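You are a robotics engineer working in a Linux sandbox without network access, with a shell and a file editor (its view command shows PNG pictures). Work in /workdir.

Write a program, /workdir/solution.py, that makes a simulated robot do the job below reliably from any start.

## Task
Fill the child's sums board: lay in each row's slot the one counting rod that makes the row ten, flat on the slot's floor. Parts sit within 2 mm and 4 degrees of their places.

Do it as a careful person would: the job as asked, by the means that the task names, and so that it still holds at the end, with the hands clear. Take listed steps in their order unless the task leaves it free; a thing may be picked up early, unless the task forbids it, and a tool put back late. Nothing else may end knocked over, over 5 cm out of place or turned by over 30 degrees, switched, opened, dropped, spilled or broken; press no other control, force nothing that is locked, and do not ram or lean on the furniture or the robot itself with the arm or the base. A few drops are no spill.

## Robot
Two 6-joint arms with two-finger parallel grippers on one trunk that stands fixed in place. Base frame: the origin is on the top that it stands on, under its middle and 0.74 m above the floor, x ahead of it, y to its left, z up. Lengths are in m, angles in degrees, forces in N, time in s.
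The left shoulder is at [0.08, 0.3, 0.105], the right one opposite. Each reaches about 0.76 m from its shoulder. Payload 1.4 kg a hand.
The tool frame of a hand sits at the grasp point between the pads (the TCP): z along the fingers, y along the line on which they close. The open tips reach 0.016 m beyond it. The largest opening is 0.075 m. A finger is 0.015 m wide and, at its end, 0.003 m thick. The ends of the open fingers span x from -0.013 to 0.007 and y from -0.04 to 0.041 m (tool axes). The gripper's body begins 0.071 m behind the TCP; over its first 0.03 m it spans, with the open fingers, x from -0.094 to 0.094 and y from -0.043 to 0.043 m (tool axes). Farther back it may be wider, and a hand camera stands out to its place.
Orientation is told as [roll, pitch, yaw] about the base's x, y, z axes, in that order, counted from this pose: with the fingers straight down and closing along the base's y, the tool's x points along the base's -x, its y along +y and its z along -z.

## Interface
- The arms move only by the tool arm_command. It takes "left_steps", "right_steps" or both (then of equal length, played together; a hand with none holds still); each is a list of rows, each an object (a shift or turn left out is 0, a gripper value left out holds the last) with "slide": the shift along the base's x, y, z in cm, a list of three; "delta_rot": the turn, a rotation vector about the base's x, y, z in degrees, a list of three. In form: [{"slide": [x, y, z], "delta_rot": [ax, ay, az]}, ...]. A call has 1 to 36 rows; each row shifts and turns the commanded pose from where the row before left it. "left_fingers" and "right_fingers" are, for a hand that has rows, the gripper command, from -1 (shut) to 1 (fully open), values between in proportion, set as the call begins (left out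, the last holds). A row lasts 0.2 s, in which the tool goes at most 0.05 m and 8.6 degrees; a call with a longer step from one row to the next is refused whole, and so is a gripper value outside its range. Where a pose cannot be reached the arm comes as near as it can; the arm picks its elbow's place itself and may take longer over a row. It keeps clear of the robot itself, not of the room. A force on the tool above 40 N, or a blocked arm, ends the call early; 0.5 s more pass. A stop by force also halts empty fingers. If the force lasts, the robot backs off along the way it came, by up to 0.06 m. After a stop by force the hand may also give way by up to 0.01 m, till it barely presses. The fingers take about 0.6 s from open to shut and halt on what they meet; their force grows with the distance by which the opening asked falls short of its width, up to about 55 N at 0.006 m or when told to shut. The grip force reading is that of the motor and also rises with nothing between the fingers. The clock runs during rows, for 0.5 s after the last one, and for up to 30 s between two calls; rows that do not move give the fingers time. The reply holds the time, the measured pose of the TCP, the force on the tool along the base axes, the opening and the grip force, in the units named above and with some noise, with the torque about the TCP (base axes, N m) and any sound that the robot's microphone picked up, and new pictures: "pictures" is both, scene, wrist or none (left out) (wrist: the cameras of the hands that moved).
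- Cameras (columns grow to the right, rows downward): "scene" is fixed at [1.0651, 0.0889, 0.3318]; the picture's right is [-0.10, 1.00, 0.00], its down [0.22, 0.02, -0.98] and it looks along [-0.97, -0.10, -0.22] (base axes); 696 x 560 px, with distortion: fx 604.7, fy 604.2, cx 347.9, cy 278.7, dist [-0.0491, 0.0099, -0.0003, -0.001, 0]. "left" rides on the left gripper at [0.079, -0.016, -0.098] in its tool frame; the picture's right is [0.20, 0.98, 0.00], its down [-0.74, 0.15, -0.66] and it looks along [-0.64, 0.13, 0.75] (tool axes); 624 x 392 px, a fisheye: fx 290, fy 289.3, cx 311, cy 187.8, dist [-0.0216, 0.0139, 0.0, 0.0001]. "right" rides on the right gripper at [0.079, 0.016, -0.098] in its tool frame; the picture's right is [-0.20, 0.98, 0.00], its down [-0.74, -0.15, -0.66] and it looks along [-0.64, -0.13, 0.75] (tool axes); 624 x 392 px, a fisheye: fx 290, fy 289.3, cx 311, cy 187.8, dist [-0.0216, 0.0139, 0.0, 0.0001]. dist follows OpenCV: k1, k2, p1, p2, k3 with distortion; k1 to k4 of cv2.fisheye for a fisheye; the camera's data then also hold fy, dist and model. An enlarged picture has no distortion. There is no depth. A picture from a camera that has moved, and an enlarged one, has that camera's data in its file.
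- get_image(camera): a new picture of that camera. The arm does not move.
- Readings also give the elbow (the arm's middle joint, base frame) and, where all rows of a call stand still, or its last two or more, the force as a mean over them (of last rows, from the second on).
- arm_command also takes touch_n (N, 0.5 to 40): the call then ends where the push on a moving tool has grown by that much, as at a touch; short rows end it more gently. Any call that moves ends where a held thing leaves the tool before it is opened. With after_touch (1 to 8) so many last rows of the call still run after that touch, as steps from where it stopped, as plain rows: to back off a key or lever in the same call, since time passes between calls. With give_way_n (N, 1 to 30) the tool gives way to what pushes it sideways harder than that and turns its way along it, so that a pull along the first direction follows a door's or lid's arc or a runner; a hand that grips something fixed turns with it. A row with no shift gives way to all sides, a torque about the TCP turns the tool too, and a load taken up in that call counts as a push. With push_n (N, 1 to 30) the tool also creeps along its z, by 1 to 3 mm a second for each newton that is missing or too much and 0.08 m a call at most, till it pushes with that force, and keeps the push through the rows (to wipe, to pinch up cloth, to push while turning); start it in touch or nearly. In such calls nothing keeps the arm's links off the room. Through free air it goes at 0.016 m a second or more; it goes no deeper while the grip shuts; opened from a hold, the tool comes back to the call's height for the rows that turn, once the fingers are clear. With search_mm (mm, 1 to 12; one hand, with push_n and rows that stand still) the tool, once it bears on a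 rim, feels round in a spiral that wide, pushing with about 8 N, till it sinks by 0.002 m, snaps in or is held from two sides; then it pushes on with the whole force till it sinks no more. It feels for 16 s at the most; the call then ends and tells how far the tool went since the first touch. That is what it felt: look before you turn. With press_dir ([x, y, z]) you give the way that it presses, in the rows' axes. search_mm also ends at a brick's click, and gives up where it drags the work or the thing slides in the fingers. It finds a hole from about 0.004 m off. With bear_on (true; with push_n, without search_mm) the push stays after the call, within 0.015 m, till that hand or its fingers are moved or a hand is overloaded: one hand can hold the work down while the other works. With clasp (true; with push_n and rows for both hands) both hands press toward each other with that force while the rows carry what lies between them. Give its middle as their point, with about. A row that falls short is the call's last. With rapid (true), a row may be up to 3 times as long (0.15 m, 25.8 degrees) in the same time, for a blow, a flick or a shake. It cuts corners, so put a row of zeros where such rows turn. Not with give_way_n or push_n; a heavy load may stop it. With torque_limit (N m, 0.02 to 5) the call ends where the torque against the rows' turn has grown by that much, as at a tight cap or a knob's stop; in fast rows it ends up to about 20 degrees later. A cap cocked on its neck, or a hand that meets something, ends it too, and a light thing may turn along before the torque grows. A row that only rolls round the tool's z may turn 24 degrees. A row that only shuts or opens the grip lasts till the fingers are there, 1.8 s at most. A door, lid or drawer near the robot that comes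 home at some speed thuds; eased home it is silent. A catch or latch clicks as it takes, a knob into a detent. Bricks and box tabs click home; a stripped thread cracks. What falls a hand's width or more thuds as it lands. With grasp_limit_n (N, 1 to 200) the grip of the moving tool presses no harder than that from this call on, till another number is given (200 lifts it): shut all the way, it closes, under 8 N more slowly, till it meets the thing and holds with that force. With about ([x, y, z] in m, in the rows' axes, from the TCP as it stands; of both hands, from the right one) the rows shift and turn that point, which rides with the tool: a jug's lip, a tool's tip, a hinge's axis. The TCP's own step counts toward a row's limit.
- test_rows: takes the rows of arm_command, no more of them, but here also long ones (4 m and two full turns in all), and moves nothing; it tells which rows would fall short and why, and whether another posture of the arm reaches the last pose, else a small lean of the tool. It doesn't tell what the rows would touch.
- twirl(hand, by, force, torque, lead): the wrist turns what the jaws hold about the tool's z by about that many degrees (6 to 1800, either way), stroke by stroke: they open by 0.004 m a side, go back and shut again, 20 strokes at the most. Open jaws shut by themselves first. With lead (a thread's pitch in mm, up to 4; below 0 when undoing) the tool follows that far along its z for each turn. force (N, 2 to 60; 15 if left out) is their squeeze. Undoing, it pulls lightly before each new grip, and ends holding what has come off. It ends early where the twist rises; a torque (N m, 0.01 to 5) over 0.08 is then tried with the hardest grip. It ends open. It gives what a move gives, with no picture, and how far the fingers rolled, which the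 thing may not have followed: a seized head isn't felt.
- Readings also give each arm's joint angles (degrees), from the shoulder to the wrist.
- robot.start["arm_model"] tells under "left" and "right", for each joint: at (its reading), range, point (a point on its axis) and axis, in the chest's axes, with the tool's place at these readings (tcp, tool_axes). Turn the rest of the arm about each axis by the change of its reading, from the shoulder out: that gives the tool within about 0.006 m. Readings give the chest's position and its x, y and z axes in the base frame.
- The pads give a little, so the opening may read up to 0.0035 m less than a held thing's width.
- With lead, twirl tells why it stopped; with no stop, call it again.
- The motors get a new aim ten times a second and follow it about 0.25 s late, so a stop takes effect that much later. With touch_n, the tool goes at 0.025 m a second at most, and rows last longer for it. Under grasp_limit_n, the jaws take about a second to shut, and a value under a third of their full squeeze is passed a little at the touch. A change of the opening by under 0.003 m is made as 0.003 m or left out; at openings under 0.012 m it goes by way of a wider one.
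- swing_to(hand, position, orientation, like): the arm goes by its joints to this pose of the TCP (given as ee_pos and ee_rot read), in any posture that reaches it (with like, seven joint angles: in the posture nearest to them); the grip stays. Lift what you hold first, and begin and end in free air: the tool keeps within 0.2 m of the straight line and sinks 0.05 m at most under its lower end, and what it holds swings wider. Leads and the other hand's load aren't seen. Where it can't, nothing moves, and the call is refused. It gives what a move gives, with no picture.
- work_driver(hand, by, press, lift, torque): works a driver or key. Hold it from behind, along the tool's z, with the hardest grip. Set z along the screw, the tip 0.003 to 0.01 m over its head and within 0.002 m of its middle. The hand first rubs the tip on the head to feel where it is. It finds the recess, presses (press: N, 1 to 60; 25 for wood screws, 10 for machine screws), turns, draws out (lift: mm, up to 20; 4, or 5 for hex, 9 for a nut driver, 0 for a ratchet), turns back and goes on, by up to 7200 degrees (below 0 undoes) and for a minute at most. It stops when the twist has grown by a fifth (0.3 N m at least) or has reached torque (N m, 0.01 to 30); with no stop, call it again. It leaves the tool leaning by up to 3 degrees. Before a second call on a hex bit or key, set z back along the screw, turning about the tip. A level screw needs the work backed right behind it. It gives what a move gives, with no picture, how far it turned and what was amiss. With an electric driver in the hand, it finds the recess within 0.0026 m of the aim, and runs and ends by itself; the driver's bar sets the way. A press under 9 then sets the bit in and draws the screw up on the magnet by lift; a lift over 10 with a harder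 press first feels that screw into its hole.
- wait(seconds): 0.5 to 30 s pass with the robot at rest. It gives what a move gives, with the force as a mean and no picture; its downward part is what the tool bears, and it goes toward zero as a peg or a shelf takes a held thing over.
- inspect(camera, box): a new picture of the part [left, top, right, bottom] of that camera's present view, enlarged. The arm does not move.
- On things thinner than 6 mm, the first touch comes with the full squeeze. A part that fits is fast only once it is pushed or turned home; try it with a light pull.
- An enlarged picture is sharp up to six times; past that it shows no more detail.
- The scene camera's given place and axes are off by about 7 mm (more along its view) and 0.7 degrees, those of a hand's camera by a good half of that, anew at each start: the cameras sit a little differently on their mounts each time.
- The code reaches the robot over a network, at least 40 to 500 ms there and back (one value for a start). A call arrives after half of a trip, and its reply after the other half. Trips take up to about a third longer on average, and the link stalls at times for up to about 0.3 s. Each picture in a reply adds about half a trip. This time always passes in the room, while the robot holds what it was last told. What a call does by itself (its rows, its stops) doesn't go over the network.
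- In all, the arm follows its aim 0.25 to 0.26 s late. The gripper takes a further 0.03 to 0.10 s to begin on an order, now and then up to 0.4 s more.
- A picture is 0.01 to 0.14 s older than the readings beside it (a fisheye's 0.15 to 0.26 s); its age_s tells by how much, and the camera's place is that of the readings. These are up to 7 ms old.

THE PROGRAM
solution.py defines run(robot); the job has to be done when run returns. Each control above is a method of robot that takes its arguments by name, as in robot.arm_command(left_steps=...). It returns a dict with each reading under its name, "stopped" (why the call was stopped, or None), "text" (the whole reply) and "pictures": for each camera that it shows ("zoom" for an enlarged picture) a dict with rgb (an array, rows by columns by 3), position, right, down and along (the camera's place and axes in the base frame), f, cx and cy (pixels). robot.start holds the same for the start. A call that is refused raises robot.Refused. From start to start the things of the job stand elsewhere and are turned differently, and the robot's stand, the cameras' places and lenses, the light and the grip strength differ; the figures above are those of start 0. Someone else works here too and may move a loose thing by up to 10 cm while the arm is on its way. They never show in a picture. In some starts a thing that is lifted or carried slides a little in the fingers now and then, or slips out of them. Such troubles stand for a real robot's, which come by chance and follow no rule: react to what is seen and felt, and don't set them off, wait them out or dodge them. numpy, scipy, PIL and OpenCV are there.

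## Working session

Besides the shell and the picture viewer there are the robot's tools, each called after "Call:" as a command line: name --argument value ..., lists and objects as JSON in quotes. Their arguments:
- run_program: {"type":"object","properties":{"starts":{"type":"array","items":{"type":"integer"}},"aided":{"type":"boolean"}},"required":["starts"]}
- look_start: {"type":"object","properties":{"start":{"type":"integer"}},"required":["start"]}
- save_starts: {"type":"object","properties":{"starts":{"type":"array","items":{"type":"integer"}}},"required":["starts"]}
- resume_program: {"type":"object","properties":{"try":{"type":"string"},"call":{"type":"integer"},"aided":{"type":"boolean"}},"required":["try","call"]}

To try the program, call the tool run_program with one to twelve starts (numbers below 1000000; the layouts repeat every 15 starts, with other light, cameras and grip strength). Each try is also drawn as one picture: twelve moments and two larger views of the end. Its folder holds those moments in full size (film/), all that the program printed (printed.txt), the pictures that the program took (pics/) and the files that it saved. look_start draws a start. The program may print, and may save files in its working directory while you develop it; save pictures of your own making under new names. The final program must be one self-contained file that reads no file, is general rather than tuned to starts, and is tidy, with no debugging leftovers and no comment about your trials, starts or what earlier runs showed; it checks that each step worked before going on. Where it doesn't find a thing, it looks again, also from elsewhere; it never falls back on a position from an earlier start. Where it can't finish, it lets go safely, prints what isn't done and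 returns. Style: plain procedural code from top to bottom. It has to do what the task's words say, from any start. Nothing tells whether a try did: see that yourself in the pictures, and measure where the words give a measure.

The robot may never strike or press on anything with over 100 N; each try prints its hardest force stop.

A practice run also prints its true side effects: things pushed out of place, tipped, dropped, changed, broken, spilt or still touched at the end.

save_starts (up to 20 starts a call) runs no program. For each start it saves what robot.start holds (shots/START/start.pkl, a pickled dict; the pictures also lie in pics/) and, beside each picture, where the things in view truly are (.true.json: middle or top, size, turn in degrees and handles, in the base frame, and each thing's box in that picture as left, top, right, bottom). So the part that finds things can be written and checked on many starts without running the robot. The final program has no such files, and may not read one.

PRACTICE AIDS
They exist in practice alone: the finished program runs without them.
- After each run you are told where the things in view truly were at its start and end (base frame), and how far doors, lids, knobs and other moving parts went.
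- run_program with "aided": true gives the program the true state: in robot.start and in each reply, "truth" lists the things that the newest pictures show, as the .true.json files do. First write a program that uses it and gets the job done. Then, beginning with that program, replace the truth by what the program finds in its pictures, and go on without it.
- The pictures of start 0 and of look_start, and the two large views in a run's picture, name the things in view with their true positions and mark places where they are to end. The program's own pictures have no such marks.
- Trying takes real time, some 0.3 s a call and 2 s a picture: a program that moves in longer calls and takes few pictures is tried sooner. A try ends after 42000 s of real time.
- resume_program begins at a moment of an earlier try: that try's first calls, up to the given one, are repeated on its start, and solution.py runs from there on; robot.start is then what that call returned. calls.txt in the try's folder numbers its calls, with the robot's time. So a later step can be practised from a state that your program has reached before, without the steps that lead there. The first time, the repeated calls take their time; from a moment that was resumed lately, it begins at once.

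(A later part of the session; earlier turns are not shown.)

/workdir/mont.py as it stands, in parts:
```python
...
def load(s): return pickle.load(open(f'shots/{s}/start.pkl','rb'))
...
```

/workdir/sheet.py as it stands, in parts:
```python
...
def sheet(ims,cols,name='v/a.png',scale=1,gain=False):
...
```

```bash
cd /workdir && cat src/f_job.py x_debug.py replay.py lib.py t_r3.py build.sh
```

```text
# ---------------------------------------------------------------- taking a rod

def holds_rod(arm):
    return UNIT - 0.0045 < arm.opening < UNIT + 0.003


def squared(held):
    """A rod's pose in the tool's frame once the pads have centred and squared it."""
    pitch = np.degrees(np.arctan2(held[2, 0], held[0, 0]))
    return pose((0, -pitch, 0), (held[0, 3], 0, held[2, 3])) @ pose(FINGERS_DOWN)


def see_held_rod(view, size, held):
    """The rod's pose in the tool's frame as this picture shows it, else as it was. It is also
    sought where it would be had it slid."""
    tool = view.camera @ inverse(true_mount(view.arm))
    fits = []
    for x, z in product((0, -0.005, 0.005, -0.01, 0.01), (0, -0.005)):
        guess = tool @ held @ pose(shift=(x, 0, z))
        fit = fit_rod(view, size, guess, [0.3, 1.0, 0.3, 0.005, 0.0003, 0.0015], held=tool @ held)
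        if fit:
            slid = np.linalg.norm((fit.pose - tool @ held)[:3, 3]) > 0.002
            fits.append((fit.end_score * (0.75 if slid else 1), -len(fits), fit.pose))
    return inverse(tool) @ max(fits)[2] if fits else held


def rise(arm, height=HOVER, opening=None, picture=False):
    target = raised(true_tool(arm, arm.q), height)
    q = within_reach(arm, target, q=arm.q)
    return glide(arm, target if q is None else true_tool(arm, q), 0.012, opening, picture)


def others_moved(job, view, size):
    """Bring the board and the other loose rods up to date, and tell whether any rod has moved."""
    board_in(job, view, False)
    moved = False
    for other in sorted(set(job.rods) - {size}):
        fit = see_loose_rod(job, view, other, False)
        if fit and fit.share > 0.8 and fit.ends == 2 and far_apart(fit.pose, job.rods[other], 180):
            job.rods[other], moved = fit.pose, True
    return moved


def follow_rod(job, view, size):
    """Bring the rod's pose up to date. Returns whether it lies about where it was taken to be."""
    before, fit = job.rods[size], see_loose_rod(job, view, size)
    if fit is None:
        job.lost[size] = job.rods.pop(size)
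        job.empty_places.append((size, before))
        return False
    job.rods[size] = turned_like(fit.pose, before, size)
    return not far_apart(before, job.rods[size])


def reach_down(job, size, choice):
    """Bring the open fingers down round the rod, step by step with a picture after each."""
    arm, tips = choice.arm, (0, 0, TIP_REACH)
    for back, leeway in ((0.022, 0), (0, 1), (0, 1.2), (0, 1.5)):
        q = within_reach(arm, job.rods[size] @ choice.taking @ pose(shift=(0, 0, -back)), 30 if back else 6, arm.q, 3)
        reply = None if q is None else glide(arm, true_tool(arm, q), 0.008 if back else 0.005, picture=True)
        if reply is None or reply["stopped"] or not follow_rod(job, view_from(arm, reply), size):
            return False
        miss = np.abs(apply(inverse(job.rods[size]) @ true_tool(arm, arm.q), tips) - apply(choice.taking, tips))
        if np.all(miss < leeway * np.array([0.004, 0.004, 0.0018])):
            return True
        if not back and miss.max() > 0.007:
            return False
    return False


def take_rod(job, size):
    """Pick a rod up. Returns the grip that was chosen, with the rod's pose in the hand; or None."""
    choice = choose_grip(job, size)
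    if choice is None:
        return None
    arm = choice.arm
    reply = travel(job, arm, choice.hover, opening=choice.opening, picture=True)
    if not reply["stopped"]:
        view = view_from(arm, reply)
        moved = others_moved(job, view, size)
        if (not follow_rod(job, view, size) or moved) and size in job.rods:
            return None
    if not reply["stopped"] and size in job.rods and reach_down(job, size, choice):
        held = inverse(true_tool(arm, arm.q)) @ job.rods[size] @ pose((0, 0, choice.turn))
        set_fingers(arm, 0)
        if holds_rod(arm):
            choice.source = job.rods.pop(size) @ pose((0, 0, choice.turn))
            choice.held = see_held_rod(view_from(arm, rise(arm, picture=True)), size, squared(held))
            return choice
    job.failed_grips.append((size, arm.name, choice.turn, choice.pitch))
    set_fingers(arm, choice.opening)
    rise(arm)
    return None


# ---------------------------------------------------------------- laying it down

def carry(job, size, choice, place):
    """Take the held rod through the air to a pose. Returns the reply, or None where that failed."""
    arm = choice.arm
    q = within_reach(arm, place @ inverse(choice.held))
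    if q is None or not holds_rod(arm):
        return None
    reply = travel(job, arm, q, with_load(size, choice.held), picture=True)
    return None if reply["stopped"] else reply


def line_up(job, size, choice):
    """Bring the rod's low corner just over its slot, checking rod and board in each picture.
    Returns the board's pose as seen from there, or None."""
    arm, way, planned = choice.arm, choice.way, job.board
    reply = carry(job, size, choice, tipped_pose(planned, size, way, (*AIM[:2], 30)))
    for attempt in range(6):
        if reply is None or reply["stopped"] or not holds_rod(arm):
            return None
        view = view_from(arm, reply)
        choice.held = see_held_rod(view, size, choice.held)
        board = board_in(job, view, True, {size: true_tool(arm, arm.q) @ choice.held})
        if board is None or far_apart(planned, job.board):
            return None
        aim = tipped_pose(board, size, way, AIM)
        miss = six_numbers(inverse(aim) @ true_tool(arm, arm.q) @ choice.held)
        if np.all(np.abs(miss) < AIM_TOLERANCE * max(1, attempt / 3)):
            return board
        if within_reach(arm, aim @ inverse(choice.held), 0, arm.q, 2) is None:
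            return None
        reply = glide(arm, aim @ inverse(choice.held), 0.005, picture=True)
    return None


def put_in(job, size, choice, board, effort):
    """Work the rod into its slot, and tell whether both its ends have gone down into it."""
    arm = choice.arm
    stations = insertion_stations(board, size, choice.way, choice.held, effort)
    if any(within_reach(arm, target, 0, arm.q, 2) is None for target, _, _ in stations):
        return False
    reply = bear(arm, stations)
    job.doubt[34:, 34:] += np.diag(np.square(BOARD_SLIDE))
    if reply["stopped"] or not holds_rod(arm):
        return False
    rod = inverse(slot_pose(board, size)) @ true_tool(arm, arm.q) @ choice.held
    if apply(rod, np.outer((-1, 1), (size * UNIT / 2, 0, 0)))[:, 2].max() < 0.003:
        return True
    view = view_from(arm, reply)
    board = board_in(job, view, False, {size: slot_pose(board, size)})
    return board is not None and is_seated(job, view, board, size)


def let_go(arm):
    """Open the fingers no wider than the gaps between rods allow, and draw the hand up."""
    set_fingers(arm, TIGHT_OPENING)
    rise(arm, 0.03)
    return view_from(arm, rise(arm, 0.03, PICK_OPENING, picture=True))


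def lay_rod(job, size, choice):
    """Lay the held rod in its slot and check it there. Returns whether it has left the hand so."""
    arm = choice.arm
    for effort in (1.0, 1.0, 1.15, 1.3):
        board = line_up(job, size, choice)
        if board is not None and put_in(job, size, choice, board, effort):
            view = let_go(arm)
            job.done.add(size)
            board = board_in(job, view, True)
            if board is None or not is_seated(job, view, board, size):
                inspect_slots(job, [size])
            return True
        if holds_rod(arm):
            rise(arm, 0.03)
    return False


def set_down(job, size, choice):
    """Put the held rod on a free spot of the table, else back where it lay, to take it anew.
    Where it has slipped out of the fingers, note where to look for it."""
    arm = choice.arm
    if holds_rod(arm):
        spots, ways = free_spots(job, size), laying_ways(job, size)
        for spot in (choose_spot(job, size, arm, inverse(choice.held), spots, ways), choice.source):
            reply = None if spot is None else carry(job, size, choice, raised(spot, HOVER))
            if reply and holds_rod(arm):
                choice.held = see_held_rod(view_from(arm, reply), size, choice.held)
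                q = within_reach(arm, raised(spot, -0.002) @ inverse(choice.held), q=arm.q, margin=2)
                if q is not None:
                    glide(arm, true_tool(arm, q), 0.006)
                    break
    if holds_rod(arm):
        height = apply(true_tool(arm, arm.q) @ choice.held, rod_axis(size))[:, 2].min() - UNIT / 2
        if height > 0.004:
            rise(arm, -height)
    job.rods[size] = true_tool(arm, arm.q) @ choice.held
    follow_rod(job, let_go(arm), size)


# ---------------------------------------------------------------- the job

def next_rod(job, tries):
    """The size of the rod to work on next, or None: first what lies on the board or may lie there,
    then from the longest to the shortest, with stubborn ones put off."""
    def rank(size):
        out_of_the_way = size in job.rods and gap_beside(known_boxes(job)[:1], size, job.rods[size]) > UNIT / 2
        return tries[size] // 4, out_of_the_way, -size

    return min((size for size in NAMES if size not in job.done and tries[size] < MOST_TRIES), key=rank, default=None)


def work_on(job, size):
    """One try at getting a rod into its slot."""
    if size not in job.rods:
        find_rods(job, [size], near=job.lost.get(size, job.board))
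    choice = take_rod(job, size) if size in job.rods else None
    if choice is None or (choice.way and lay_rod(job, size, choice)):
        return
    stuck = choice.way and holds_rod(choice.arm)
    set_down(job, size, choice)
    if stuck:
        job.failed_grips.append((size, choice.arm.name, choice.turn, choice.pitch))
        find_board(job)


def run(robot):
    job = make_job(robot)
    views = find_board(job)
    if job.board is not None:
        find_rods(job, list(NAMES), views)
        tries = dict.fromkeys(NAMES, 0)
        while size := next_rod(job, tries):
            tries[size] += 1
            work_on(job, size)
            if next_rod(job, tries) is None:
                inspect_slots(job, job.done)
    park(job)
    missing = [f"the {name} rod in row {10 - size}" for size, name in NAMES.items() if size not in job.done]
    if job.board is None:
        print("Not done: the sums board was not found.")
    elif missing:
        print("Not done:", ", ".join(missing) + ".")
    else:
        print("All ten rods were seen lying in their slots.")


# ---- development logging
import pickle as _pk, traceback as _tb, sys as _sys, time as _tm
_LOG, _TXT = [], []
def _note(*a):
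    _TXT.append(' '.join(str(np.round(x, 1).tolist()) if isinstance(x, (np.ndarray, float)) else str(x) for x in a))
def _mm(m): return six_numbers(m) * [1, 1, 1, 1e3, 1e3, 1e3]
def _pack(r):
    r = dict(r); r['pictures'] = {k: dict(p, rgb=cv2.imencode('.png', p['rgb'])[1]) for k, p in r.get('pictures', {}).items()}
    return r
def _n(): return '#%d' % (len(_LOG) - 1)
class _Spy:
    def __init__(s, robot): s._r = robot; s.start = robot.start; s.Refused = robot.Refused; _LOG.append(('start', {}, _pack(robot.start)))
    def __getattr__(s, n):
        def f(**k):
            try: r = getattr(s._r, n)(**k)
            except s.Refused as e:
                _note('  !! REFUSED', n, str(e)[:200]); _LOG.append((n, k, None)); raise
            _LOG.append((n, k, _pack(r)))
            if r.get('stopped') or 'short' in r['text']: _note('  ?? ' if n == 'test_rows' else '  !!', _n(), n, r.get('stopped'), [l[-130:] for l in r['text'].split('\n') if 'short' in l][:1])
            if r.get('sound') or r.get('sounds'): _note('  !! sound', _n(), r.get('sound') or r.get('sounds'))
            return r
        return f
def _watch(name, show):
    f = globals()[name]
    def g(*a, **k):
        r = f(*a, **k)
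        fr = _sys._getframe(1)
        while fr.f_code.co_name == 'g': fr = fr.f_back
        try: show(r, dict(fr.f_locals, _fn=fr.f_code.co_name), *a, **k)
        except Exception as e: _note('watch', name, repr(e))
        return r
    globals()[name] = g
_J, _F = [], [None]
_watch('make_job', lambda r, L, *a: _J.append(r))
_watch('fit_rod', lambda r, L, *a, **k: _F.__setitem__(0, r))
_watch('find_board', lambda r, L, job: _note('board', _n(), len(r), None if job.board is None else job.state[34:] * [1e3, 1e3, 1]))
_watch('find_rods', lambda r, L, job, sizes, *a, **k: _note('find', _n(), sizes, 'missing', [s for s in sizes if s not in job.rods], 'fingers', [len(a.finger_fits) for a in job.arms]))
_watch('choose_grip', lambda c, L, job, size: _note('ROD', size, _n(), 't', round(_LOG[-1][2].get('t', 0)) if _LOG[-1][2] else '', c and (c.arm.name, round(float(c.cost), 1), 'turn', c.turn, 'pitch', c.pitch, 'roll', c.roll, 'reach', round(c.reach * 1e3), 'open', round(float(c.opening) * 1e3), c.way and (c.way.turn, c.way.side))))
_watch('take_rod', lambda c, L, job, size: _note(' took' if c else ' !! NOT TAKEN', size, _n(), c and (round(c.arm.opening * 1e3, 1), _mm(grip_pose(size, c.pitch, c.reach) @ c.held).round(1).tolist())))
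_watch('see_held_rod', lambda r, L, view, size, held: (r is held or np.abs(_mm(inverse(held) @ r)).max() > 1.2) and _note('  held', _n(), 'UNSEEN' if r is held else _mm(inverse(held) @ r)))
_watch('board_in', lambda r, L, job, view, needed, *a: needed and r is None and _note('  !! NO BOARD', _n(), L['_fn']))
_watch('follow_rod', lambda r, L, job, view, size: r or _note('  !! follow', _n(), size, 'moved' if size in job.rods else 'UNSEEN', L['_fn']))
_watch('others_moved', lambda r, L, *a: r and _note('  !! others moved', _n()))
_watch('reach_down', lambda r, L, *a: r or _note('  !! reach_down failed', _n()))
_watch('is_seated', lambda r, L, job, view, board, size: (not r or L['_fn'] != 'inspect_slots') and _note('  seated' if r else '  !! NOT SEATED', size, _n(), L['_fn'], _F[0] and (round(float(_F[0].share), 2), _F[0].ends, _mm(inverse(slot_pose(board, size)) @ _F[0].pose).round(1).tolist())))
_watch('inspect_slots', lambda r, L, job, sizes: _note('inspected', _n(), 'not done', sorted(set(NAMES) - job.done)))
_watch('line_up', lambda r, L, *a: r is None and _note('  !! line_up failed', _n()))
_watch('put_in', lambda r, L, *a: r or _note('  !! put_in failed', _n()))
_watch('set_down', lambda r, L, job, size, c: _note('  !! set_down', size, _n(), size in job.rods))
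def _true(rep, size, c):
    T = {t['name'].split()[0]: t for t in rep.get('truth', [])}
    if NAMES[size] not in T or 'sums' not in T or not rep['pictures']: return ()
    t, b = T[NAMES[size]], T['sums']
    p = apply(inverse(slot_pose(flat_pose(*b['centre'][:2], b['yaw']), size) @ pose((0, 0, c.way.turn))), t['centre']) * (1e3, c.way.side * 1e3, 1e3)
    return 'TRUE', p.round().astype(int), round(t['foot_top_z'][0] * 1e3 - 16), round(t['foot_top_z'][1] * 1e3 - 34), t['tilt']
def _corner(L):
    c, size, arm = L['choice'], L['size'], L['choice'].arm
    m = inverse(tipped_pose(L['board'], size, c.way, (0, 0, 0), 0, 0)) @ true_tool(arm, arm.q) @ c.held
    side = c.way.side; k = rod_half(size) * (1, side, -1); f = k * (-1, 1, 1); t = turn_of(m)
    rep = _LOG[-1][2]
    return 'near', (apply(m, k) - k) * (1e3, side * 1e3, 1e3), 'far', ((apply(m, f) - f) * (1e3, side * 1e3, 1e3))[1:], 'rp', np.array([-side * t[0], t[1]]), *_true(rep, size, c)
_watch('glide', lambda r, L, arm, *a, **k: L['_fn'] == 'line_up' and _note('  glide', _n(), *_corner(L)))
_watch('bear', lambda r, L, *a, **k: _note('  bear', _n(), *_corner(L)))
_run = run
def run(robot):
    try: _run(_Spy(robot))
    except Exception: _note(_tb.format_exc()); print('CRASH', _tb.format_exc()[-600:])
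    _note('END', _n(), 't', _LOG[-1][2] and _LOG[-1][2].get('t'), 'cpu', _tm.process_time())
    if '_OFFLINE' not in globals():
        _pk.dump(_LOG, open('log.pkl', 'wb')); open('notes.txt', 'w').write('\n'.join(_TXT) + '\n')
        print(sum('!!' in l for l in _TXT), 'events')
import pickle,glob,cv2,numpy as np,copy,sys
def unpack(r):
    r=dict(r);r['pictures']={k:dict(p,rgb=cv2.imdecode(p['rgb'],1)) for k,p in r['pictures'].items()};return r
class Stop(BaseException): pass
class Fake:
    class Refused(Exception): pass
    def __init__(s,L,upto): s.L=L;s.i=0;s.start=unpack(L[0][2]);s.upto=upto
    def __getattr__(s,n):
        def f(**k):
            s.i+=1
            if s.i>=len(s.L) or s.i>s.upto: raise Stop
            if s.L[s.i][0]!=n: print('DIVERGED',s.i,n,s.L[s.i][0]);raise Stop
            if s.L[s.i][2] is None: raise s.Refused('x')
            return unpack(s.L[s.i][2])
        return f
def replay(d,names=(),upto=1e9):
    """returns namespace and captured calls [(name,call,args,result,locals)] of the run's own solution"""
    d=sorted(glob.glob(f'/workdir/runs/{d}'))[-1];G={'_OFFLINE':1};exec(open(d+'/solution.py').read(),G);C=[]
    def snap(x):
        R=G['Record']
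        if isinstance(x,R): return R(**{k:(None if k in('robot','open_view') else v if k in('rgb','clear','lens') else snap(v)) for k,v in vars(x).items()})
        if isinstance(x,(list,tuple)): return type(x)(snap(v) for v in x)
        if isinstance(x,dict): return {k:snap(v) for k,v in x.items()}
        return copy.copy(x) if isinstance(x,(np.ndarray,set)) else x
    for n in names: G['_watch'](n,lambda r,L,*a,n=n,**k:C.append((n,len(G['_LOG'])-1,snap(a),snap(r))))
    L=pickle.load(open(d+'/log.pkl','rb'))
    try: G['run'](Fake(L,upto))
    except Stop: pass
    return G,C,L
if __name__=='__main__':
    G,C,L=replay(sys.argv[1],sys.argv[2].split(','));pickle.dump(C,open(f'cap_{sys.argv[1]}.pkl','wb'));print(len(C))
import glob,pickle,time,sys
from truth import truth
from sheet import sheet
exec(''.join(open(f).read() for f in sorted(glob.glob('/workdir/src/*.py'))))
np.set_printoptions(precision=2,suppress=True,linewidth=200)
def start_of(s):
    return Record(start=pickle.load(open(f'/workdir/shots/{s}/start.pkl','rb')))
def outline(im,view,M,half,col=(255,0,255),k=1):
    import itertools
    C=np.array(list(itertools.product((-1,1),repeat=3)))
    for i in range(8):
        for j in range(i):
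            if abs(C[i]-C[j]).sum()==2:
                P=np.linspace(C[i],C[j],12)*half
                cv2.polylines(im,[np.round(((project(view.lens,apply(inverse(view.camera)@M,P))+.5)*k-.5)*8).astype(np.int32)],False,col,1,cv2.LINE_AA,3)
def u8(v): return np.clip(v.rgb*110/np.median(v.rgb[v.clear]),0,255).astype(np.uint8)
from lib import *
import lib
ims=[]
def dbg(v,k,g,spread,crop=None,z=2.5,**kw):
    keep={};fe,fp=lib.find_edges,lib.fit_pose
    def s1(*x): keep['a']=x;keep['r']=fe(*x);return keep['r']
    def s2(*x): keep['p']=fp(*x);return keep['p']
    lib.find_edges,lib.fit_pose=s1,s2;f=fit_rod(v,k,g,spread,**kw);lib.find_edges,lib.fit_pose=fe,fp
    im=cv2.resize(u8(v),None,fx=z,fy=z,interpolation=cv2.INTER_CUBIC)
    if 'p' in keep:
        e=keep['a'][2];px,n,sc,vis=keep['r'];rod=keep['p'][0];P=project(v.lens,apply(inverse(v.camera)@rod,e[:,:3]));miss=((P-px)*n).sum(1)
        for p,m,s_,vi in zip(P,miss,sc,vis): cv2.circle(im,tuple(np.round((p+.5)*z-.5).astype(int).tolist()),1,(0,0,255) if not vi else (255,255,0) if s_<=.09 else (0,255,0) if abs(m)<1 else (255,0,0),-1)
    return f,im
if __name__=='__main__':
  VS=pickle.load(open('views.pkl','rb'))
  for s,k in((8,8),(9,10),(20,7),(27,6)):
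    B,V=VS[s];T=truth(s);W=B@inverse(flat_pose(*T[0]));v=[v for tag,v,r in V if tag==('rod',k)][0];M=W@flat_pose(*T[k],UNIT/2)
    gs=rod_guesses(v,k,v.camera[:2,3],.33,0)
    f,im=dbg(v,k,gs[0] if k in(7,8) else M,[.5,.5,15,.02,.02,.0015]);ims.append(im[:750,600:1000])
  sheet(ims,4)
#!/bin/bash
cd /workdir; cat src/*.py > solution.py
[ "$1" = final ] || cat x_debug.py >> solution.py
python -c "import ast;ast.parse(open('solution.py').read())"
```

```bash
cd /workdir && cat runs/013_start3/notes.txt | cut -c1-220; ls runs/013_start3 runs/013_start3/film
```

```text
board #8 6 [301.9, 197.6, 56.5]
find #11 [1, 2, 3, 4, 5, 6, 7, 8, 9, 10] missing [] fingers [0, 2]
ROD 10 #13 t 0 ('left', 0.9, 'turn', 0, 'pitch', 0, 'roll', 0, 'reach', 55, 'open', 32, (0, 1))
 took 10 #20 (16.8, [-0.0, -0.0, 0.0, 0.1, 0.1, -0.2])
  glide #22 near [-7.2, -4.3, 2.5] far [-3.5, 12.5] rp [14.5, 3.2] TRUE [-25, 0, 16] 2 16 15
  !! line_up failed #22
  glide #25 near [-4.4, -6.1, 5.8] far [-5.0, 15.0] rp [15.1, 3.0] TRUE [-4, -2, 18] 4 19 15
  bear #27 near [1.0, -0.1, -7.2] far [-0.7, -9.3] rp [-0.1, -0.7]
  seated 10 #30 lay_rod (0.93, np.int64(1), [-15.0, 2.8, -0.4, -4.7, -1.6, 18.6])
ROD 9 #31 t 0 ('left', 0.0, 'turn', 180, 'pitch', 0, 'roll', 0, 'reach', 55, 'open', 32, (180, -1))
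  !! follow #35 9 UNSEEN reach_down
  !! reach_down failed #35
 !! NOT TAKEN 9 #37 None
find #43 [9] missing [] fingers [0, 2]
ROD 9 #45 t 0 ('left', 4.0, 'turn', 180, 'pitch', -8, 'roll', 0, 'reach', 55, 'open', 32, (180, -1))
  !! follow #46 9 moved take_rod
 !! NOT TAKEN 9 #46 None
ROD 9 #47 t 0 ('left', 4.0, 'turn', 180, 'pitch', -8, 'roll', 0, 'reach', 55, 'open', 32, (180, -1))
  !! reach_down failed #50
 !! NOT TAKEN 9 #52 None
ROD 9 #53 t 0 ('left', 7.5, 'turn', 180, 'pitch', 8, 'roll', 0, 'reach', 55, 'open', 32, (180, -1))
  !! follow #55 9 UNSEEN reach_down
  !! reach_down failed #55
 !! NOT TAKEN 9 #57 None
ROD 8 #58 t 0 ('left', 1.8, 'turn', 0, 'pitch', 8, 'roll', 0, 'reach', 55, 'open', 32, (0, 1))
  !! others moved #60
  !! follow #60 8 moved take_rod
 !! NOT TAKEN 8 #60 None
ROD 8 #61 t 0 ('left', 2.2, 'turn', 0, 'pitch', 16, 'roll', 0, 'reach', 55, 'open', 32, (0, 1))
 took 8 #66 (16.5, [-0.0, -0.1, -0.0, -2.6, 0.0, 1.3])
  glide #68 near [-6.5, -4.3, 3.5] far [-3.5, 13.3] rp [14.8, 3.9] TRUE [-4, -1, 18] 5 17 15
  bear #70 near [-0.1, 1.8, -7.8] far [1.8, -7.5] rp [-0.4, 0.1]
  seated 8 #73 lay_rod (1.0, np.int64(1), [-14.8, 3.7, -0.0, -3.1, -2.3, 18.9])
ROD 7 #74 t 0 ('left', 2.9, 'turn', 180, 'pitch', 24, 'roll', 0, 'reach', 55, 'open', 32, (180, -1))
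  !! follow #76 7 UNSEEN take_rod
 !! NOT TAKEN 7 #78 None
find #95 [7] missing [] fingers [0, 2]
ROD 7 #97 t 0 ('left', 5.6, 'turn', 0, 'pitch', -8, 'roll', 0, 'reach', 25, 'open', 32, (0, -1))
  !! others moved #99
  !! follow #99 7 moved take_rod
 !! NOT TAKEN 7 #99 None
ROD 7 #100 t 0 ('left', 3.3, 'turn', 0, 'pitch', 0, 'roll', 0, 'reach', 25, 'open', 32, (0, 1))
 took 7 #105 (16.8, [-0.0, 0.4, -0.0, -1.1, 0.0, -0.4])
  glide #107 near [-5.9, -4.7, 3.9] far [-3.7, 12.0] rp [14.6, 3.7] TRUE [-4, 0, 16] 4 15 15
  glide #108 near [-5.9, -6.4, 4.6] far [-4.6, 12.6] rp [15.0, 3.7] TRUE [-4, -2, 19] 6 18 15
  bear #110 near [-0.6, -2.3, -7.5] far [-2.5, -8.2] rp [0.5, -0.3]
  seated 7 #113 lay_rod (0.96, np.int64(2), [-15.1, 3.7, -0.6, -4.8, -0.2, 18.8])
ROD 6 #114 t 0 ('left', 0.0, 'turn', 180, 'pitch', 0, 'roll', 0, 'reach', 54, 'open', 32, (180, -1))
  !! others moved #116
 !! NOT TAKEN 6 #116 None
ROD 6 #117 t 0 ('left', 0.0, 'turn', 180, 'pitch', 0, 'roll', 0, 'reach', 54, 'open', 32, (180, -1))
 took 6 #122 (16.8, [-0.0, 0.3, -0.0, 1.1, 0.0, -1.1])
  !! line_up failed #123
  glide #126 near [-6.1, -6.0, 3.8] far [-4.9, 11.0] rp [15.0, 3.9] TRUE [-5, -3, 16] 4 15 13
  bear #128 near [-0.1, 1.5, -8.0] far [2.1, -8.1] rp [-0.5, -0.1]
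  seated 6 #131 lay_rod (0.98, np.int64(2), [-6.3, 23.4, 178.2, 5.0, -4.4, 17.4])
ROD 5 #132 t 0 ('left', 4.0, 'turn', 0, 'pitch', 0, 'roll', 0, 'reach', 45, 'open', 32, (0, -1))
 took 5 #138 (16.8, [-0.0, 0.4, -0.0, -0.7, 0.0, 1.0])
  glide #140 near [-6.0, -5.7, 4.7] far [-5.2, 11.1] rp [14.8, 4.1] TRUE [-22, -3, 17] 5 15 16
  !! line_up failed #140
  glide #143 near [-5.8, -6.8, 4.3] far [-6.0, 11.3] rp [15.1, 4.5] TRUE [-4, -4, 17] 4 16 16
  bear #145 near [-0.7, -1.9, -6.7] far [-1.4, -6.4] rp [-0.2, 0.2]
  seated 5 #148 lay_rod (0.79, np.int64(2), [14.9, 4.7, 0.1, -3.6, 2.3, 16.0])
ROD 4 #149 t 0 ('left', 0.0, 'turn', 180, 'pitch', 0, 'roll', 0, 'reach', 36, 'open', 32, (180, -1))
  !! others moved #151
  !! follow #151 4 moved take_rod
 !! NOT TAKEN 4 #151 None
ROD 4 #152 t 0 ('left', 0.0, 'turn', 180, 'pitch', 0, 'roll', 0, 'reach', 36, 'open', 32, (180, -1))
 took 4 #158 (16.8, [-0.0, 0.2, 0.0, 0.4, 0.0, -0.1])
  !! line_up failed #159
  glide #162 near [-3.9, -4.9, 5.3] far [-4.2, 11.0] rp [14.8, 4.6] TRUE [-2, -1, 18] 7 15 15
  bear #164 near [0.8, 1.5, -8.8] far [1.4, -9.1] rp [-0.7, -0.2]
  seated 4 #167 lay_rod (1.0, np.int64(2), [-7.0, 23.0, 177.8, 3.4, -3.2, 17.9])
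ROD 3 #168 t 0 ('left', 0.0, 'turn', 180, 'pitch', 0, 'roll', 0, 'reach', 27, 'open', 32, (180, -1))
 took 3 #173 (16.8, [0.0, 0.4, 0.0, -0.8, 0.0, -0.7])
  glide #175 near [-5.6, -4.2, 4.1] far [-3.0, 9.1] rp [14.7, 5.4] TRUE [-4, -1, 16] 4 14 16
  glide #176 near [-5.1, -5.5, 4.0] far [-4.8, 9.4] rp [14.9, 5.8] TRUE [-4, -3, 18] 6 16 17
  bear #178 near [0.4, -0.6, -6.7] far [-0.7, -6.9] rp [0.3, -0.2]
  seated 3 #181 lay_rod (1.0, np.int64(2), [-9.4, 23.3, 177.7, 4.5, -3.3, 15.6])
ROD 2 #182 t 0 ('left', 0.0, 'turn', 180, 'pitch', 0, 'roll', 0, 'reach', 18, 'open', 32, (180, 1))
 took 2 #188 (16.8, [0.0, -0.3, 0.0, 2.7, 0.0, -1.4])
  glide #190 near [-6.2, -6.4, 5.2] far [-5.7, 10.1] rp [15.1, 7.9] TRUE [-4, -2, 17] 6 15 17
  bear #192 near [-0.9, -3.3, -6.1] far [-3.3, -5.9] rp [0.1, 0.3]
  seated 2 #195 lay_rod (1.0, np.int64(2), [-13.5, -23.6, 177.8, 5.0, 1.4, 15.0])
ROD 1 #196 t 0 ('left', 4.3, 'turn', 0, 'pitch', 8, 'roll', 0, 'reach', 9, 'open', 32, (180, 1))
  !! follow #198 1 moved take_rod
 !! NOT TAKEN 1 #198 None
ROD 1 #199 t 0 ('left', 4.3, 'turn', 0, 'pitch', 8, 'roll', 0, 'reach', 9, 'open', 32, (180, 1))
 took 1 #204 (16.8, [-0.0, 0.2, -0.0, -0.3, 0.0, -0.6])
  glide #207 near [-7.1, -7.1, 7.0] far [-6.5, 11.3] rp [14.9, 14.0] TRUE [-1, -3, 20] 9 17 21
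  bear #209 near [-1.8, -4.1, -7.3] far [-4.0, -7.2] rp [0.2, 0.2]
  seated 1 #212 lay_rod (0.98, np.int64(2), [-22.2, -23.3, 176.5, 3.9, 1.1, 16.1])
find #228 [9] missing [] fingers [5, 2]
ROD 9 #230 t 0 ('left', 10.9, 'turn', 180, 'pitch', -16, 'roll', 0, 'reach', 55, 'open', 32, (180, -1))
  !! follow #232 9 UNSEEN reach_down
  !! reach_down failed #232
 !! NOT TAKEN 9 #234 None
find #250 [9] missing [] fingers [5, 2]
ROD 9 #252 t 0 ('left', 14.9, 'turn', 180, 'pitch', -24, 'roll', 0, 'reach', 55, 'open', 32, (180, -1))
  !! follow #255 9 UNSEEN reach_down
  !! reach_down failed #255
 !! NOT TAKEN 9 #257 None
find #271 [9] missing [] fingers [5, 2]
ROD 9 #273 t 0 ('left', 77.9, 'turn', 0, 'pitch', -8, 'roll', 0, 'reach', 25, 'open', 26, (0, 1))
  !! follow #274 9 moved take_rod
 !! NOT TAKEN 9 #274 None
ROD 9 #277 t 0 ('right', 20.2, 'turn', 180, 'pitch', -24, 'roll', 0, 'reach', 25, 'open', 26, (180, -1))
  !! follow #278 9 UNSEEN take_rod
 !! NOT TAKEN 9 #280 None
find #282 [9] missing [] fingers [5, 2]
ROD 9 #284 t 0 ('left', 20.0, 'turn', 180, 'pitch', 0, 'roll', 0, 'reach', 55, 'open', 32, (180, -1))
  !! follow #285 9 moved take_rod
 !! NOT TAKEN 9 #285 None
ROD 9 #286 t 0 ('left', 20.0, 'turn', 180, 'pitch', 0, 'roll', 0, 'reach', 55, 'open', 32, (180, -1))
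  !! follow #287 9 UNSEEN take_rod
 !! NOT TAKEN 9 #289 None
  !! NO BOARD #291 inspect_slots
  !! NO BOARD #292 inspect_slots
  !! NO BOARD #293 inspect_slots
  !! NO BOARD #294 inspect_slots
  !! NO BOARD #295 inspect_slots
  !! NO BOARD #296 inspect_slots
  !! NO BOARD #297 inspect_slots
  !! NO BOARD #298 inspect_slots
  !! NO BOARD #299 inspect_slots
inspected #299 not done [7, 8, 9, 10]
ROD 10 #301 t 0 ('left', 5.0, 'turn', 0, 'pitch', 0, 'roll', 0, 'reach', 55, 'open', 26, (0, 1))
 took 10 #308 (16.8, [-0.0, -0.8, 0.1, -0.8, 0.1, 0.7])
  !! NO BOARD #309 line_up
  !! line_up failed #309
  !! NO BOARD #311 line_up
  !! line_up failed #311
  !! NO BOARD #313 line_up
  !! line_up failed #313
  !! NO BOARD #315 line_up
  !! line_up failed #315
  held #318 [-0.0, 0.0, -0.0, 3.4, 0.1, -0.3]
  !! set_down 10 #322 True
board #329 6 [289.4, 202.8, 58.3]
ROD 8 #332 t 0 ('left', 5.5, 'turn', 0, 'pitch', 0, 'roll', 0, 'reach', 55, 'open', 26, (0, 1))
 took 8 #338 (16.8, [-0.0, 1.6, 0.0, 2.0, 0.1, -0.7])
  !! NO BOARD #339 line_up
  !! line_up failed #339
  !! NO BOARD #341 line_up
  !! line_up failed #341
  !! NO BOARD #343 line_up
  !! line_up failed #343
  !! NO BOARD #345 line_up
  !! line_up failed #345
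  !! follow #351 8 UNSEEN set_down
  !! set_down 8 #351 False
board #358 6 [286.8, 198.7, 58.6]
find #369 [8] missing [] fingers [5, 5]
ROD 8 #372 t 0 ('right', 2.9, 'turn', 180, 'pitch', -24, 'roll', 0, 'reach', 55, 'open', 32, (180, -1))
  !! follow #373 8 moved take_rod
 !! NOT TAKEN 8 #373 None
ROD 7 #376 t 0 ('left', 5.0, 'turn', 0, 'pitch', 0, 'roll', 0, 'reach', 55, 'open', 26, (0, 1))
 took 7 #384 (16.8, [-0.0, -0.1, 0.1, 0.6, 0.1, -0.1])
  held #385 [-0.0, -0.3, -0.0, -2.3, 0.0, -0.8]
  !! NO BOARD #385 line_up
  !! line_up failed #385
  !! NO BOARD #387 line_up
  !! line_up failed #387
  !! NO BOARD #389 line_up
  !! line_up failed #389
  !! NO BOARD #391 line_up
  !! line_up failed #391
  held #394 [-0.0, 0.3, -0.0, 2.3, -0.0, 0.4]
  !! set_down 7 #398 True
board #405 6 [286.6, 199.6, 58.5]
ROD 10 #408 t 0 ('left', 4.0, 'turn', 0, 'pitch', -8, 'roll', 0, 'reach', 55, 'open', 32, (180, -1))
  !! follow #409 10 UNSEEN take_rod
 !! NOT TAKEN 10 #411 None
find #413 [10] missing [] fingers [5, 5]
ROD 10 #415 t 0 ('left', 52.2, 'turn', 180, 'pitch', -8, 'roll', 16, 'reach', 40, 'open', 26, (180, -1))
  !! follow #416 10 UNSEEN take_rod
 !! NOT TAKEN 10 #418 None
find #419 [10] missing [] fingers [5, 5]
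ROD 10 #421 t 0 ('left', 69.3, 'turn', 0, 'pitch', 8, 'roll', 16, 'reach', 40, 'open', 26, (0, 1))
  !! follow #423 10 UNSEEN take_rod
 !! NOT TAKEN 10 #425 None
find #426 [10] missing [] fingers [5, 5]
ROD 10 #428 t 0 ('left', 66.3, 'turn', 180, 'pitch', -16, 'roll', 16, 'reach', 40, 'open', 26, (180, -1))
  !! follow #429 10 UNSEEN take_rod
 !! NOT TAKEN 10 #431 None
find #433 [10] missing [] fingers [5, 5]
ROD 10 #435 t 0 ('left', 48.5, 'turn', 0, 'pitch', -8, 'roll', 24, 'reach', 40, 'open', 26, (0, 1))
  !! follow #437 10 moved take_rod
 !! NOT TAKEN 10 #437 None
ROD 10 #438 t 0 ('left', 82.2, 'turn', 180, 'pitch', 0, 'roll', -24, 'reach', 55, 'open', 26, (180, -1))
  !! follow #440 10 UNSEEN take_rod
 !! NOT TAKEN 10 #442 None
ROD 8 #443 t 0 ('left', 2.8, 'turn', 180, 'pitch', 8, 'roll', 0, 'reach', 55, 'open', 32, (180, -1))
  !! follow #444 8 UNSEEN take_rod
 !! NOT TAKEN 8 #446 None
find #456 [8] missing [] fingers [5, 5]
ROD 8 #459 t 0 ('right', 2.9, 'turn', 180, 'pitch', -24, 'roll', 0, 'reach', 55, 'open', 32, (180, -1))
  !! follow #460 8 moved take_rod
 !! NOT TAKEN 8 #460 None
ROD 8 #461 t 0 ('right', 2.9, 'turn', 180, 'pitch', -24, 'roll', 0, 'reach', 55, 'open', 32, (180, -1))
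 took 8 #467 (16.8, [0.0, -0.2, -0.0, 0.4, -0.0, 1.0])
  glide #469 near [-3.5, -8.6, 0.7] far [-7.7, 7.4] rp [15.0, 2.7] TRUE [-3, -7, 13] 0 11 16
  glide #470 near [-5.3, -6.7, 1.3] far [-5.9, 9.1] rp [15.0, 3.1] TRUE [-6, -3, 15] 1 14 15
  bear #472 near [-0.9, 0.8, -6.1] far [0.2, -4.8] rp [-1.1, 0.5]
  seated 8 #475 lay_rod (0.95, np.int64(2), [-4.7, 23.5, 178.3, 4.3, -3.8, 14.1])
ROD 7 #478 t 0 ('left', 4.0, 'turn', 0, 'pitch', -8, 'roll', 0, 'reach', 55, 'open', 32, (180, -1))
  !! follow #479 7 UNSEEN take_rod
 !! NOT TAKEN 7 #481 None
find #496 [7] missing [] fingers [5, 5]
ROD 7 #498 t 0 ('left', 3.0, 'turn', 180, 'pitch', 0, 'roll', 0, 'reach', 55, 'open', 32, (180, -1))
  !! follow #499 7 UNSEEN take_rod
 !! NOT TAKEN 7 #501 None
find #516 [7] missing [] fingers [5, 5]
ROD 7 #518 t 0 ('left', 7.0, 'turn', 180, 'pitch', -8, 'roll', 0, 'reach', 55, 'open', 32, (180, -1))
  !! follow #520 7 UNSEEN reach_down
  !! reach_down failed #520
 !! NOT TAKEN 7 #522 None
find #537 [7] missing [] fingers [5, 5]
ROD 7 #539 t 0 ('left', 10.0, 'turn', 180, 'pitch', 8, 'roll', 0, 'reach', 55, 'open', 32, (180, -1))
  !! follow #540 7 UNSEEN take_rod
 !! NOT TAKEN 7 #542 None
find #544 [10] missing [] fingers [5, 5]
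ROD 10 #546 t 0 ('left', 46.6, 'turn', 0, 'pitch', 16, 'roll', -16, 'reach', 40, 'open', 26, (0, 1))
  !! follow #547 10 UNSEEN take_rod
 !! NOT TAKEN 10 #549 None
find #550 [10] missing [] fingers [5, 5]
ROD 10 #552 t 0 ('right', 69.4, 'turn', 180, 'pitch', -16, 'roll', 24, 'reach', 40, 'open', 26, (180, -1))
  !! follow #554 10 UNSEEN take_rod
 !! NOT TAKEN 10 #556 None
find #572 [7] missing [] fingers [5, 5]
ROD 7 #574 t 0 ('left', 13.9, 'turn', 180, 'pitch', -16, 'roll', 0, 'reach', 55, 'open', 32, (180, -1))
  !! follow #576 7 UNSEEN reach_down
  !! reach_down failed #576
 !! NOT TAKEN 7 #578 None
find #593 [7] missing [] fingers [5, 5]
ROD 7 #595 t 0 ('left', 16.9, 'turn', 180, 'pitch', 16, 'roll', 0, 'reach', 55, 'open', 32, (180, -1))
  !! follow #596 7 UNSEEN take_rod
 !! NOT TAKEN 7 #598 None
  !! NO BOARD #600 inspect_slots
  !! NO BOARD #601 inspect_slots
  !! NO BOARD #602 inspect_slots
inspected #602 not done [7, 8, 9, 10]
ROD 8 #604 t 0 ('left', 8.0, 'turn', 180, 'pitch', 0, 'roll', 0, 'reach', 55, 'open', 26, (180, -1))
  !! follow #606 8 moved reach_down
  !! reach_down failed #606
 !! NOT TAKEN 8 #608 None
ROD 8 #609 t 0 ('left', 59.3, 'turn', 0, 'pitch', 8, 'roll', -16, 'reach', 25, 'open', 26, (0, 1))
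  !! follow #611 8 moved take_rod
 !! NOT TAKEN 8 #611 None
ROD 8 #612 t 0 ('left', 57.5, 'turn', 0, 'pitch', 8, 'roll', 8, 'reach', 55, 'open', 26, (0, 1))
  !! follow #613 8 moved take_rod
 !! NOT TAKEN 8 #613 None
inspected #614 not done [7, 8, 9, 10]
END #615 t 2426.1 cpu 341.6
runs/013_start3:
calls.txt
film
film.png
log.pkl
notes.txt
pics
printed.txt
solution.py

runs/013_start3/film:
00_0s.png
01_71s.png
02_136s.png
03_226s.png
04_362s.png
05_577s.png
06_886s.png
07_1093s.png
08_1350s.png
09_1667s.png
10_2056s.png
11_2426s.png
```

View /workdir/runs/013_start3/film.png

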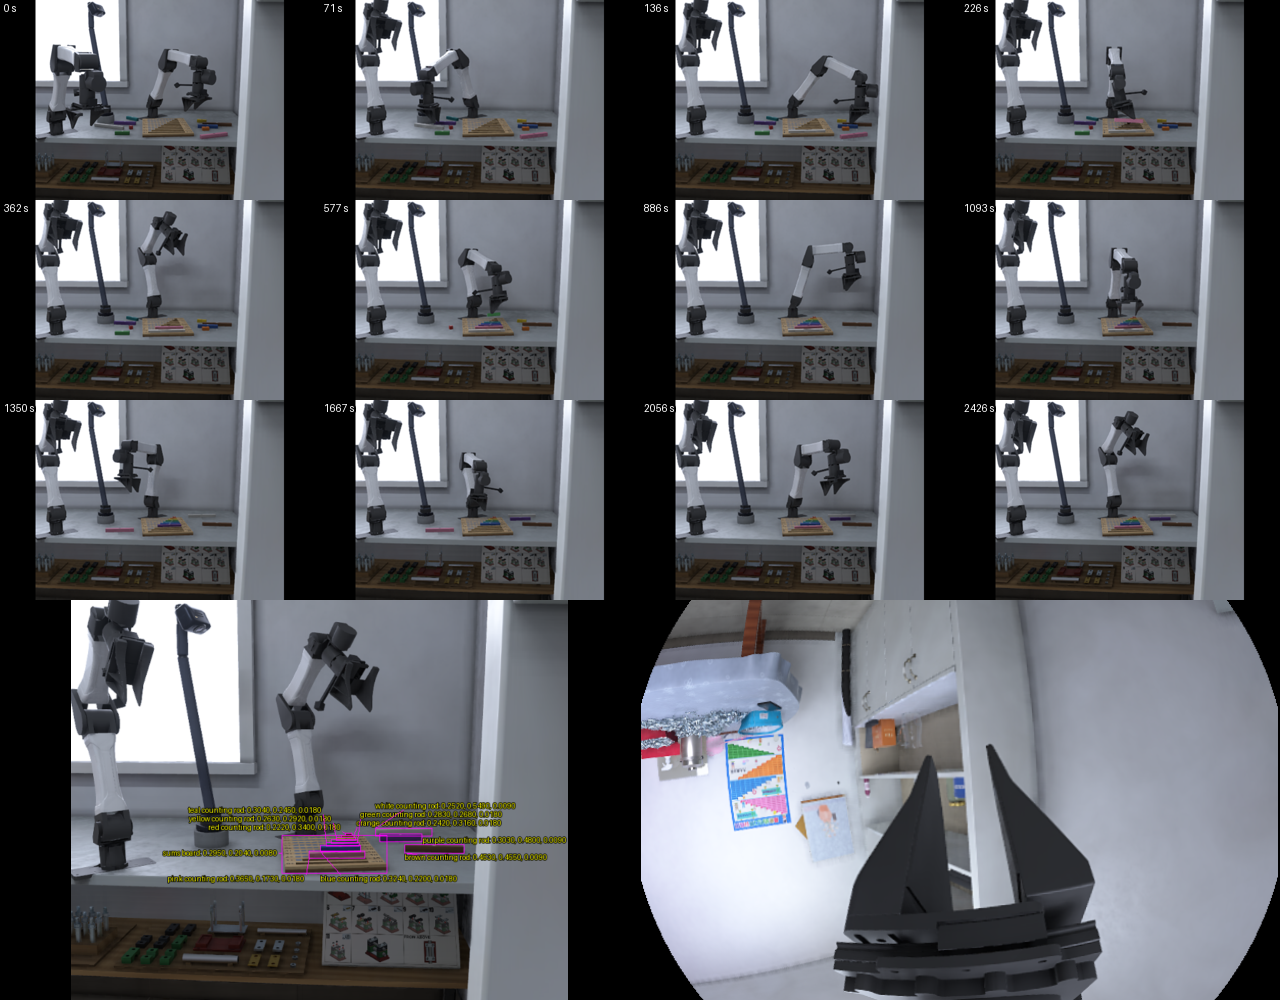

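```bash
cd /workdir && cat sheet.py; ls runs/013_start3/pics | head -30; ls runs/013_start3/pics | wc -l; df -h /workdir | tail -1
```

```text
import cv2,numpy as np
def sheet(ims,cols,name='v/a.png',scale=1,gain=False):
    h=max(i.shape[0] for i in ims);w=max(i.shape[1] for i in ims);rows=(len(ims)+cols-1)//cols
    M=np.zeros((rows*h,cols*w,3),np.uint8)
    for n,i in enumerate(ims):
        if i.ndim==2: i=np.dstack([i]*3)
        M[n//cols*h:n//cols*h+i.shape[0],n%cols*w:n%cols*w+i.shape[1]]=i
    if scale!=1: M=cv2.resize(M,None,fx=scale,fy=scale,interpolation=cv2.INTER_AREA if scale<1 else cv2.INTER_CUBIC)
    cv2.imwrite('/workdir/'+name,M[...,::-1])
000_left.json
000_left.png
000_right.json
000_right.png
000_scene.json
000_scene.png
002_left.json
002_left.png
004_left.json
004_left.png
005_left.json
005_left.png
009_right.json
009_right.png
010_right.json
010_right.png
012_right.json
012_right.png
015_left.json
015_left.png
016_left.json
016_left.png
022_left.json
022_left.png
023_left.json
023_left.png
025_left.json
025_left.png
026_left.json
026_left.png
712
/dev/vda        252G  4.4G   77G   6% /
```

```bash
cd /workdir && cat > wp.py <<'E'
import sys,pickle,glob,cv2,numpy as np
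from sheet import sheet
d=sorted(glob.glob('/workdir/runs/'+sys.argv[1]))[-1];L=pickle.load(open(d+'/log.pkl','rb'))
ims=[]
for n in sys.argv[2].split(','):
    for k,p in L[int(n)][2]['pictures'].items():
        if k=='scene': continue
        im=cv2.imdecode(p['rgb'],1).copy();cv2.putText(im,'#'+n+k[0],(5,20),0,.6,(255,255,0),2);ims.append(im)
sheet(ims,int(sys.argv[3]) if len(sys.argv)>3 else 3,scale=float(sys.argv[4]) if len(sys.argv)>4 else 1)
E
python wp.py 013_start3 0,21,22,33,34,35,76,291,309
```

```text
(no output)
```

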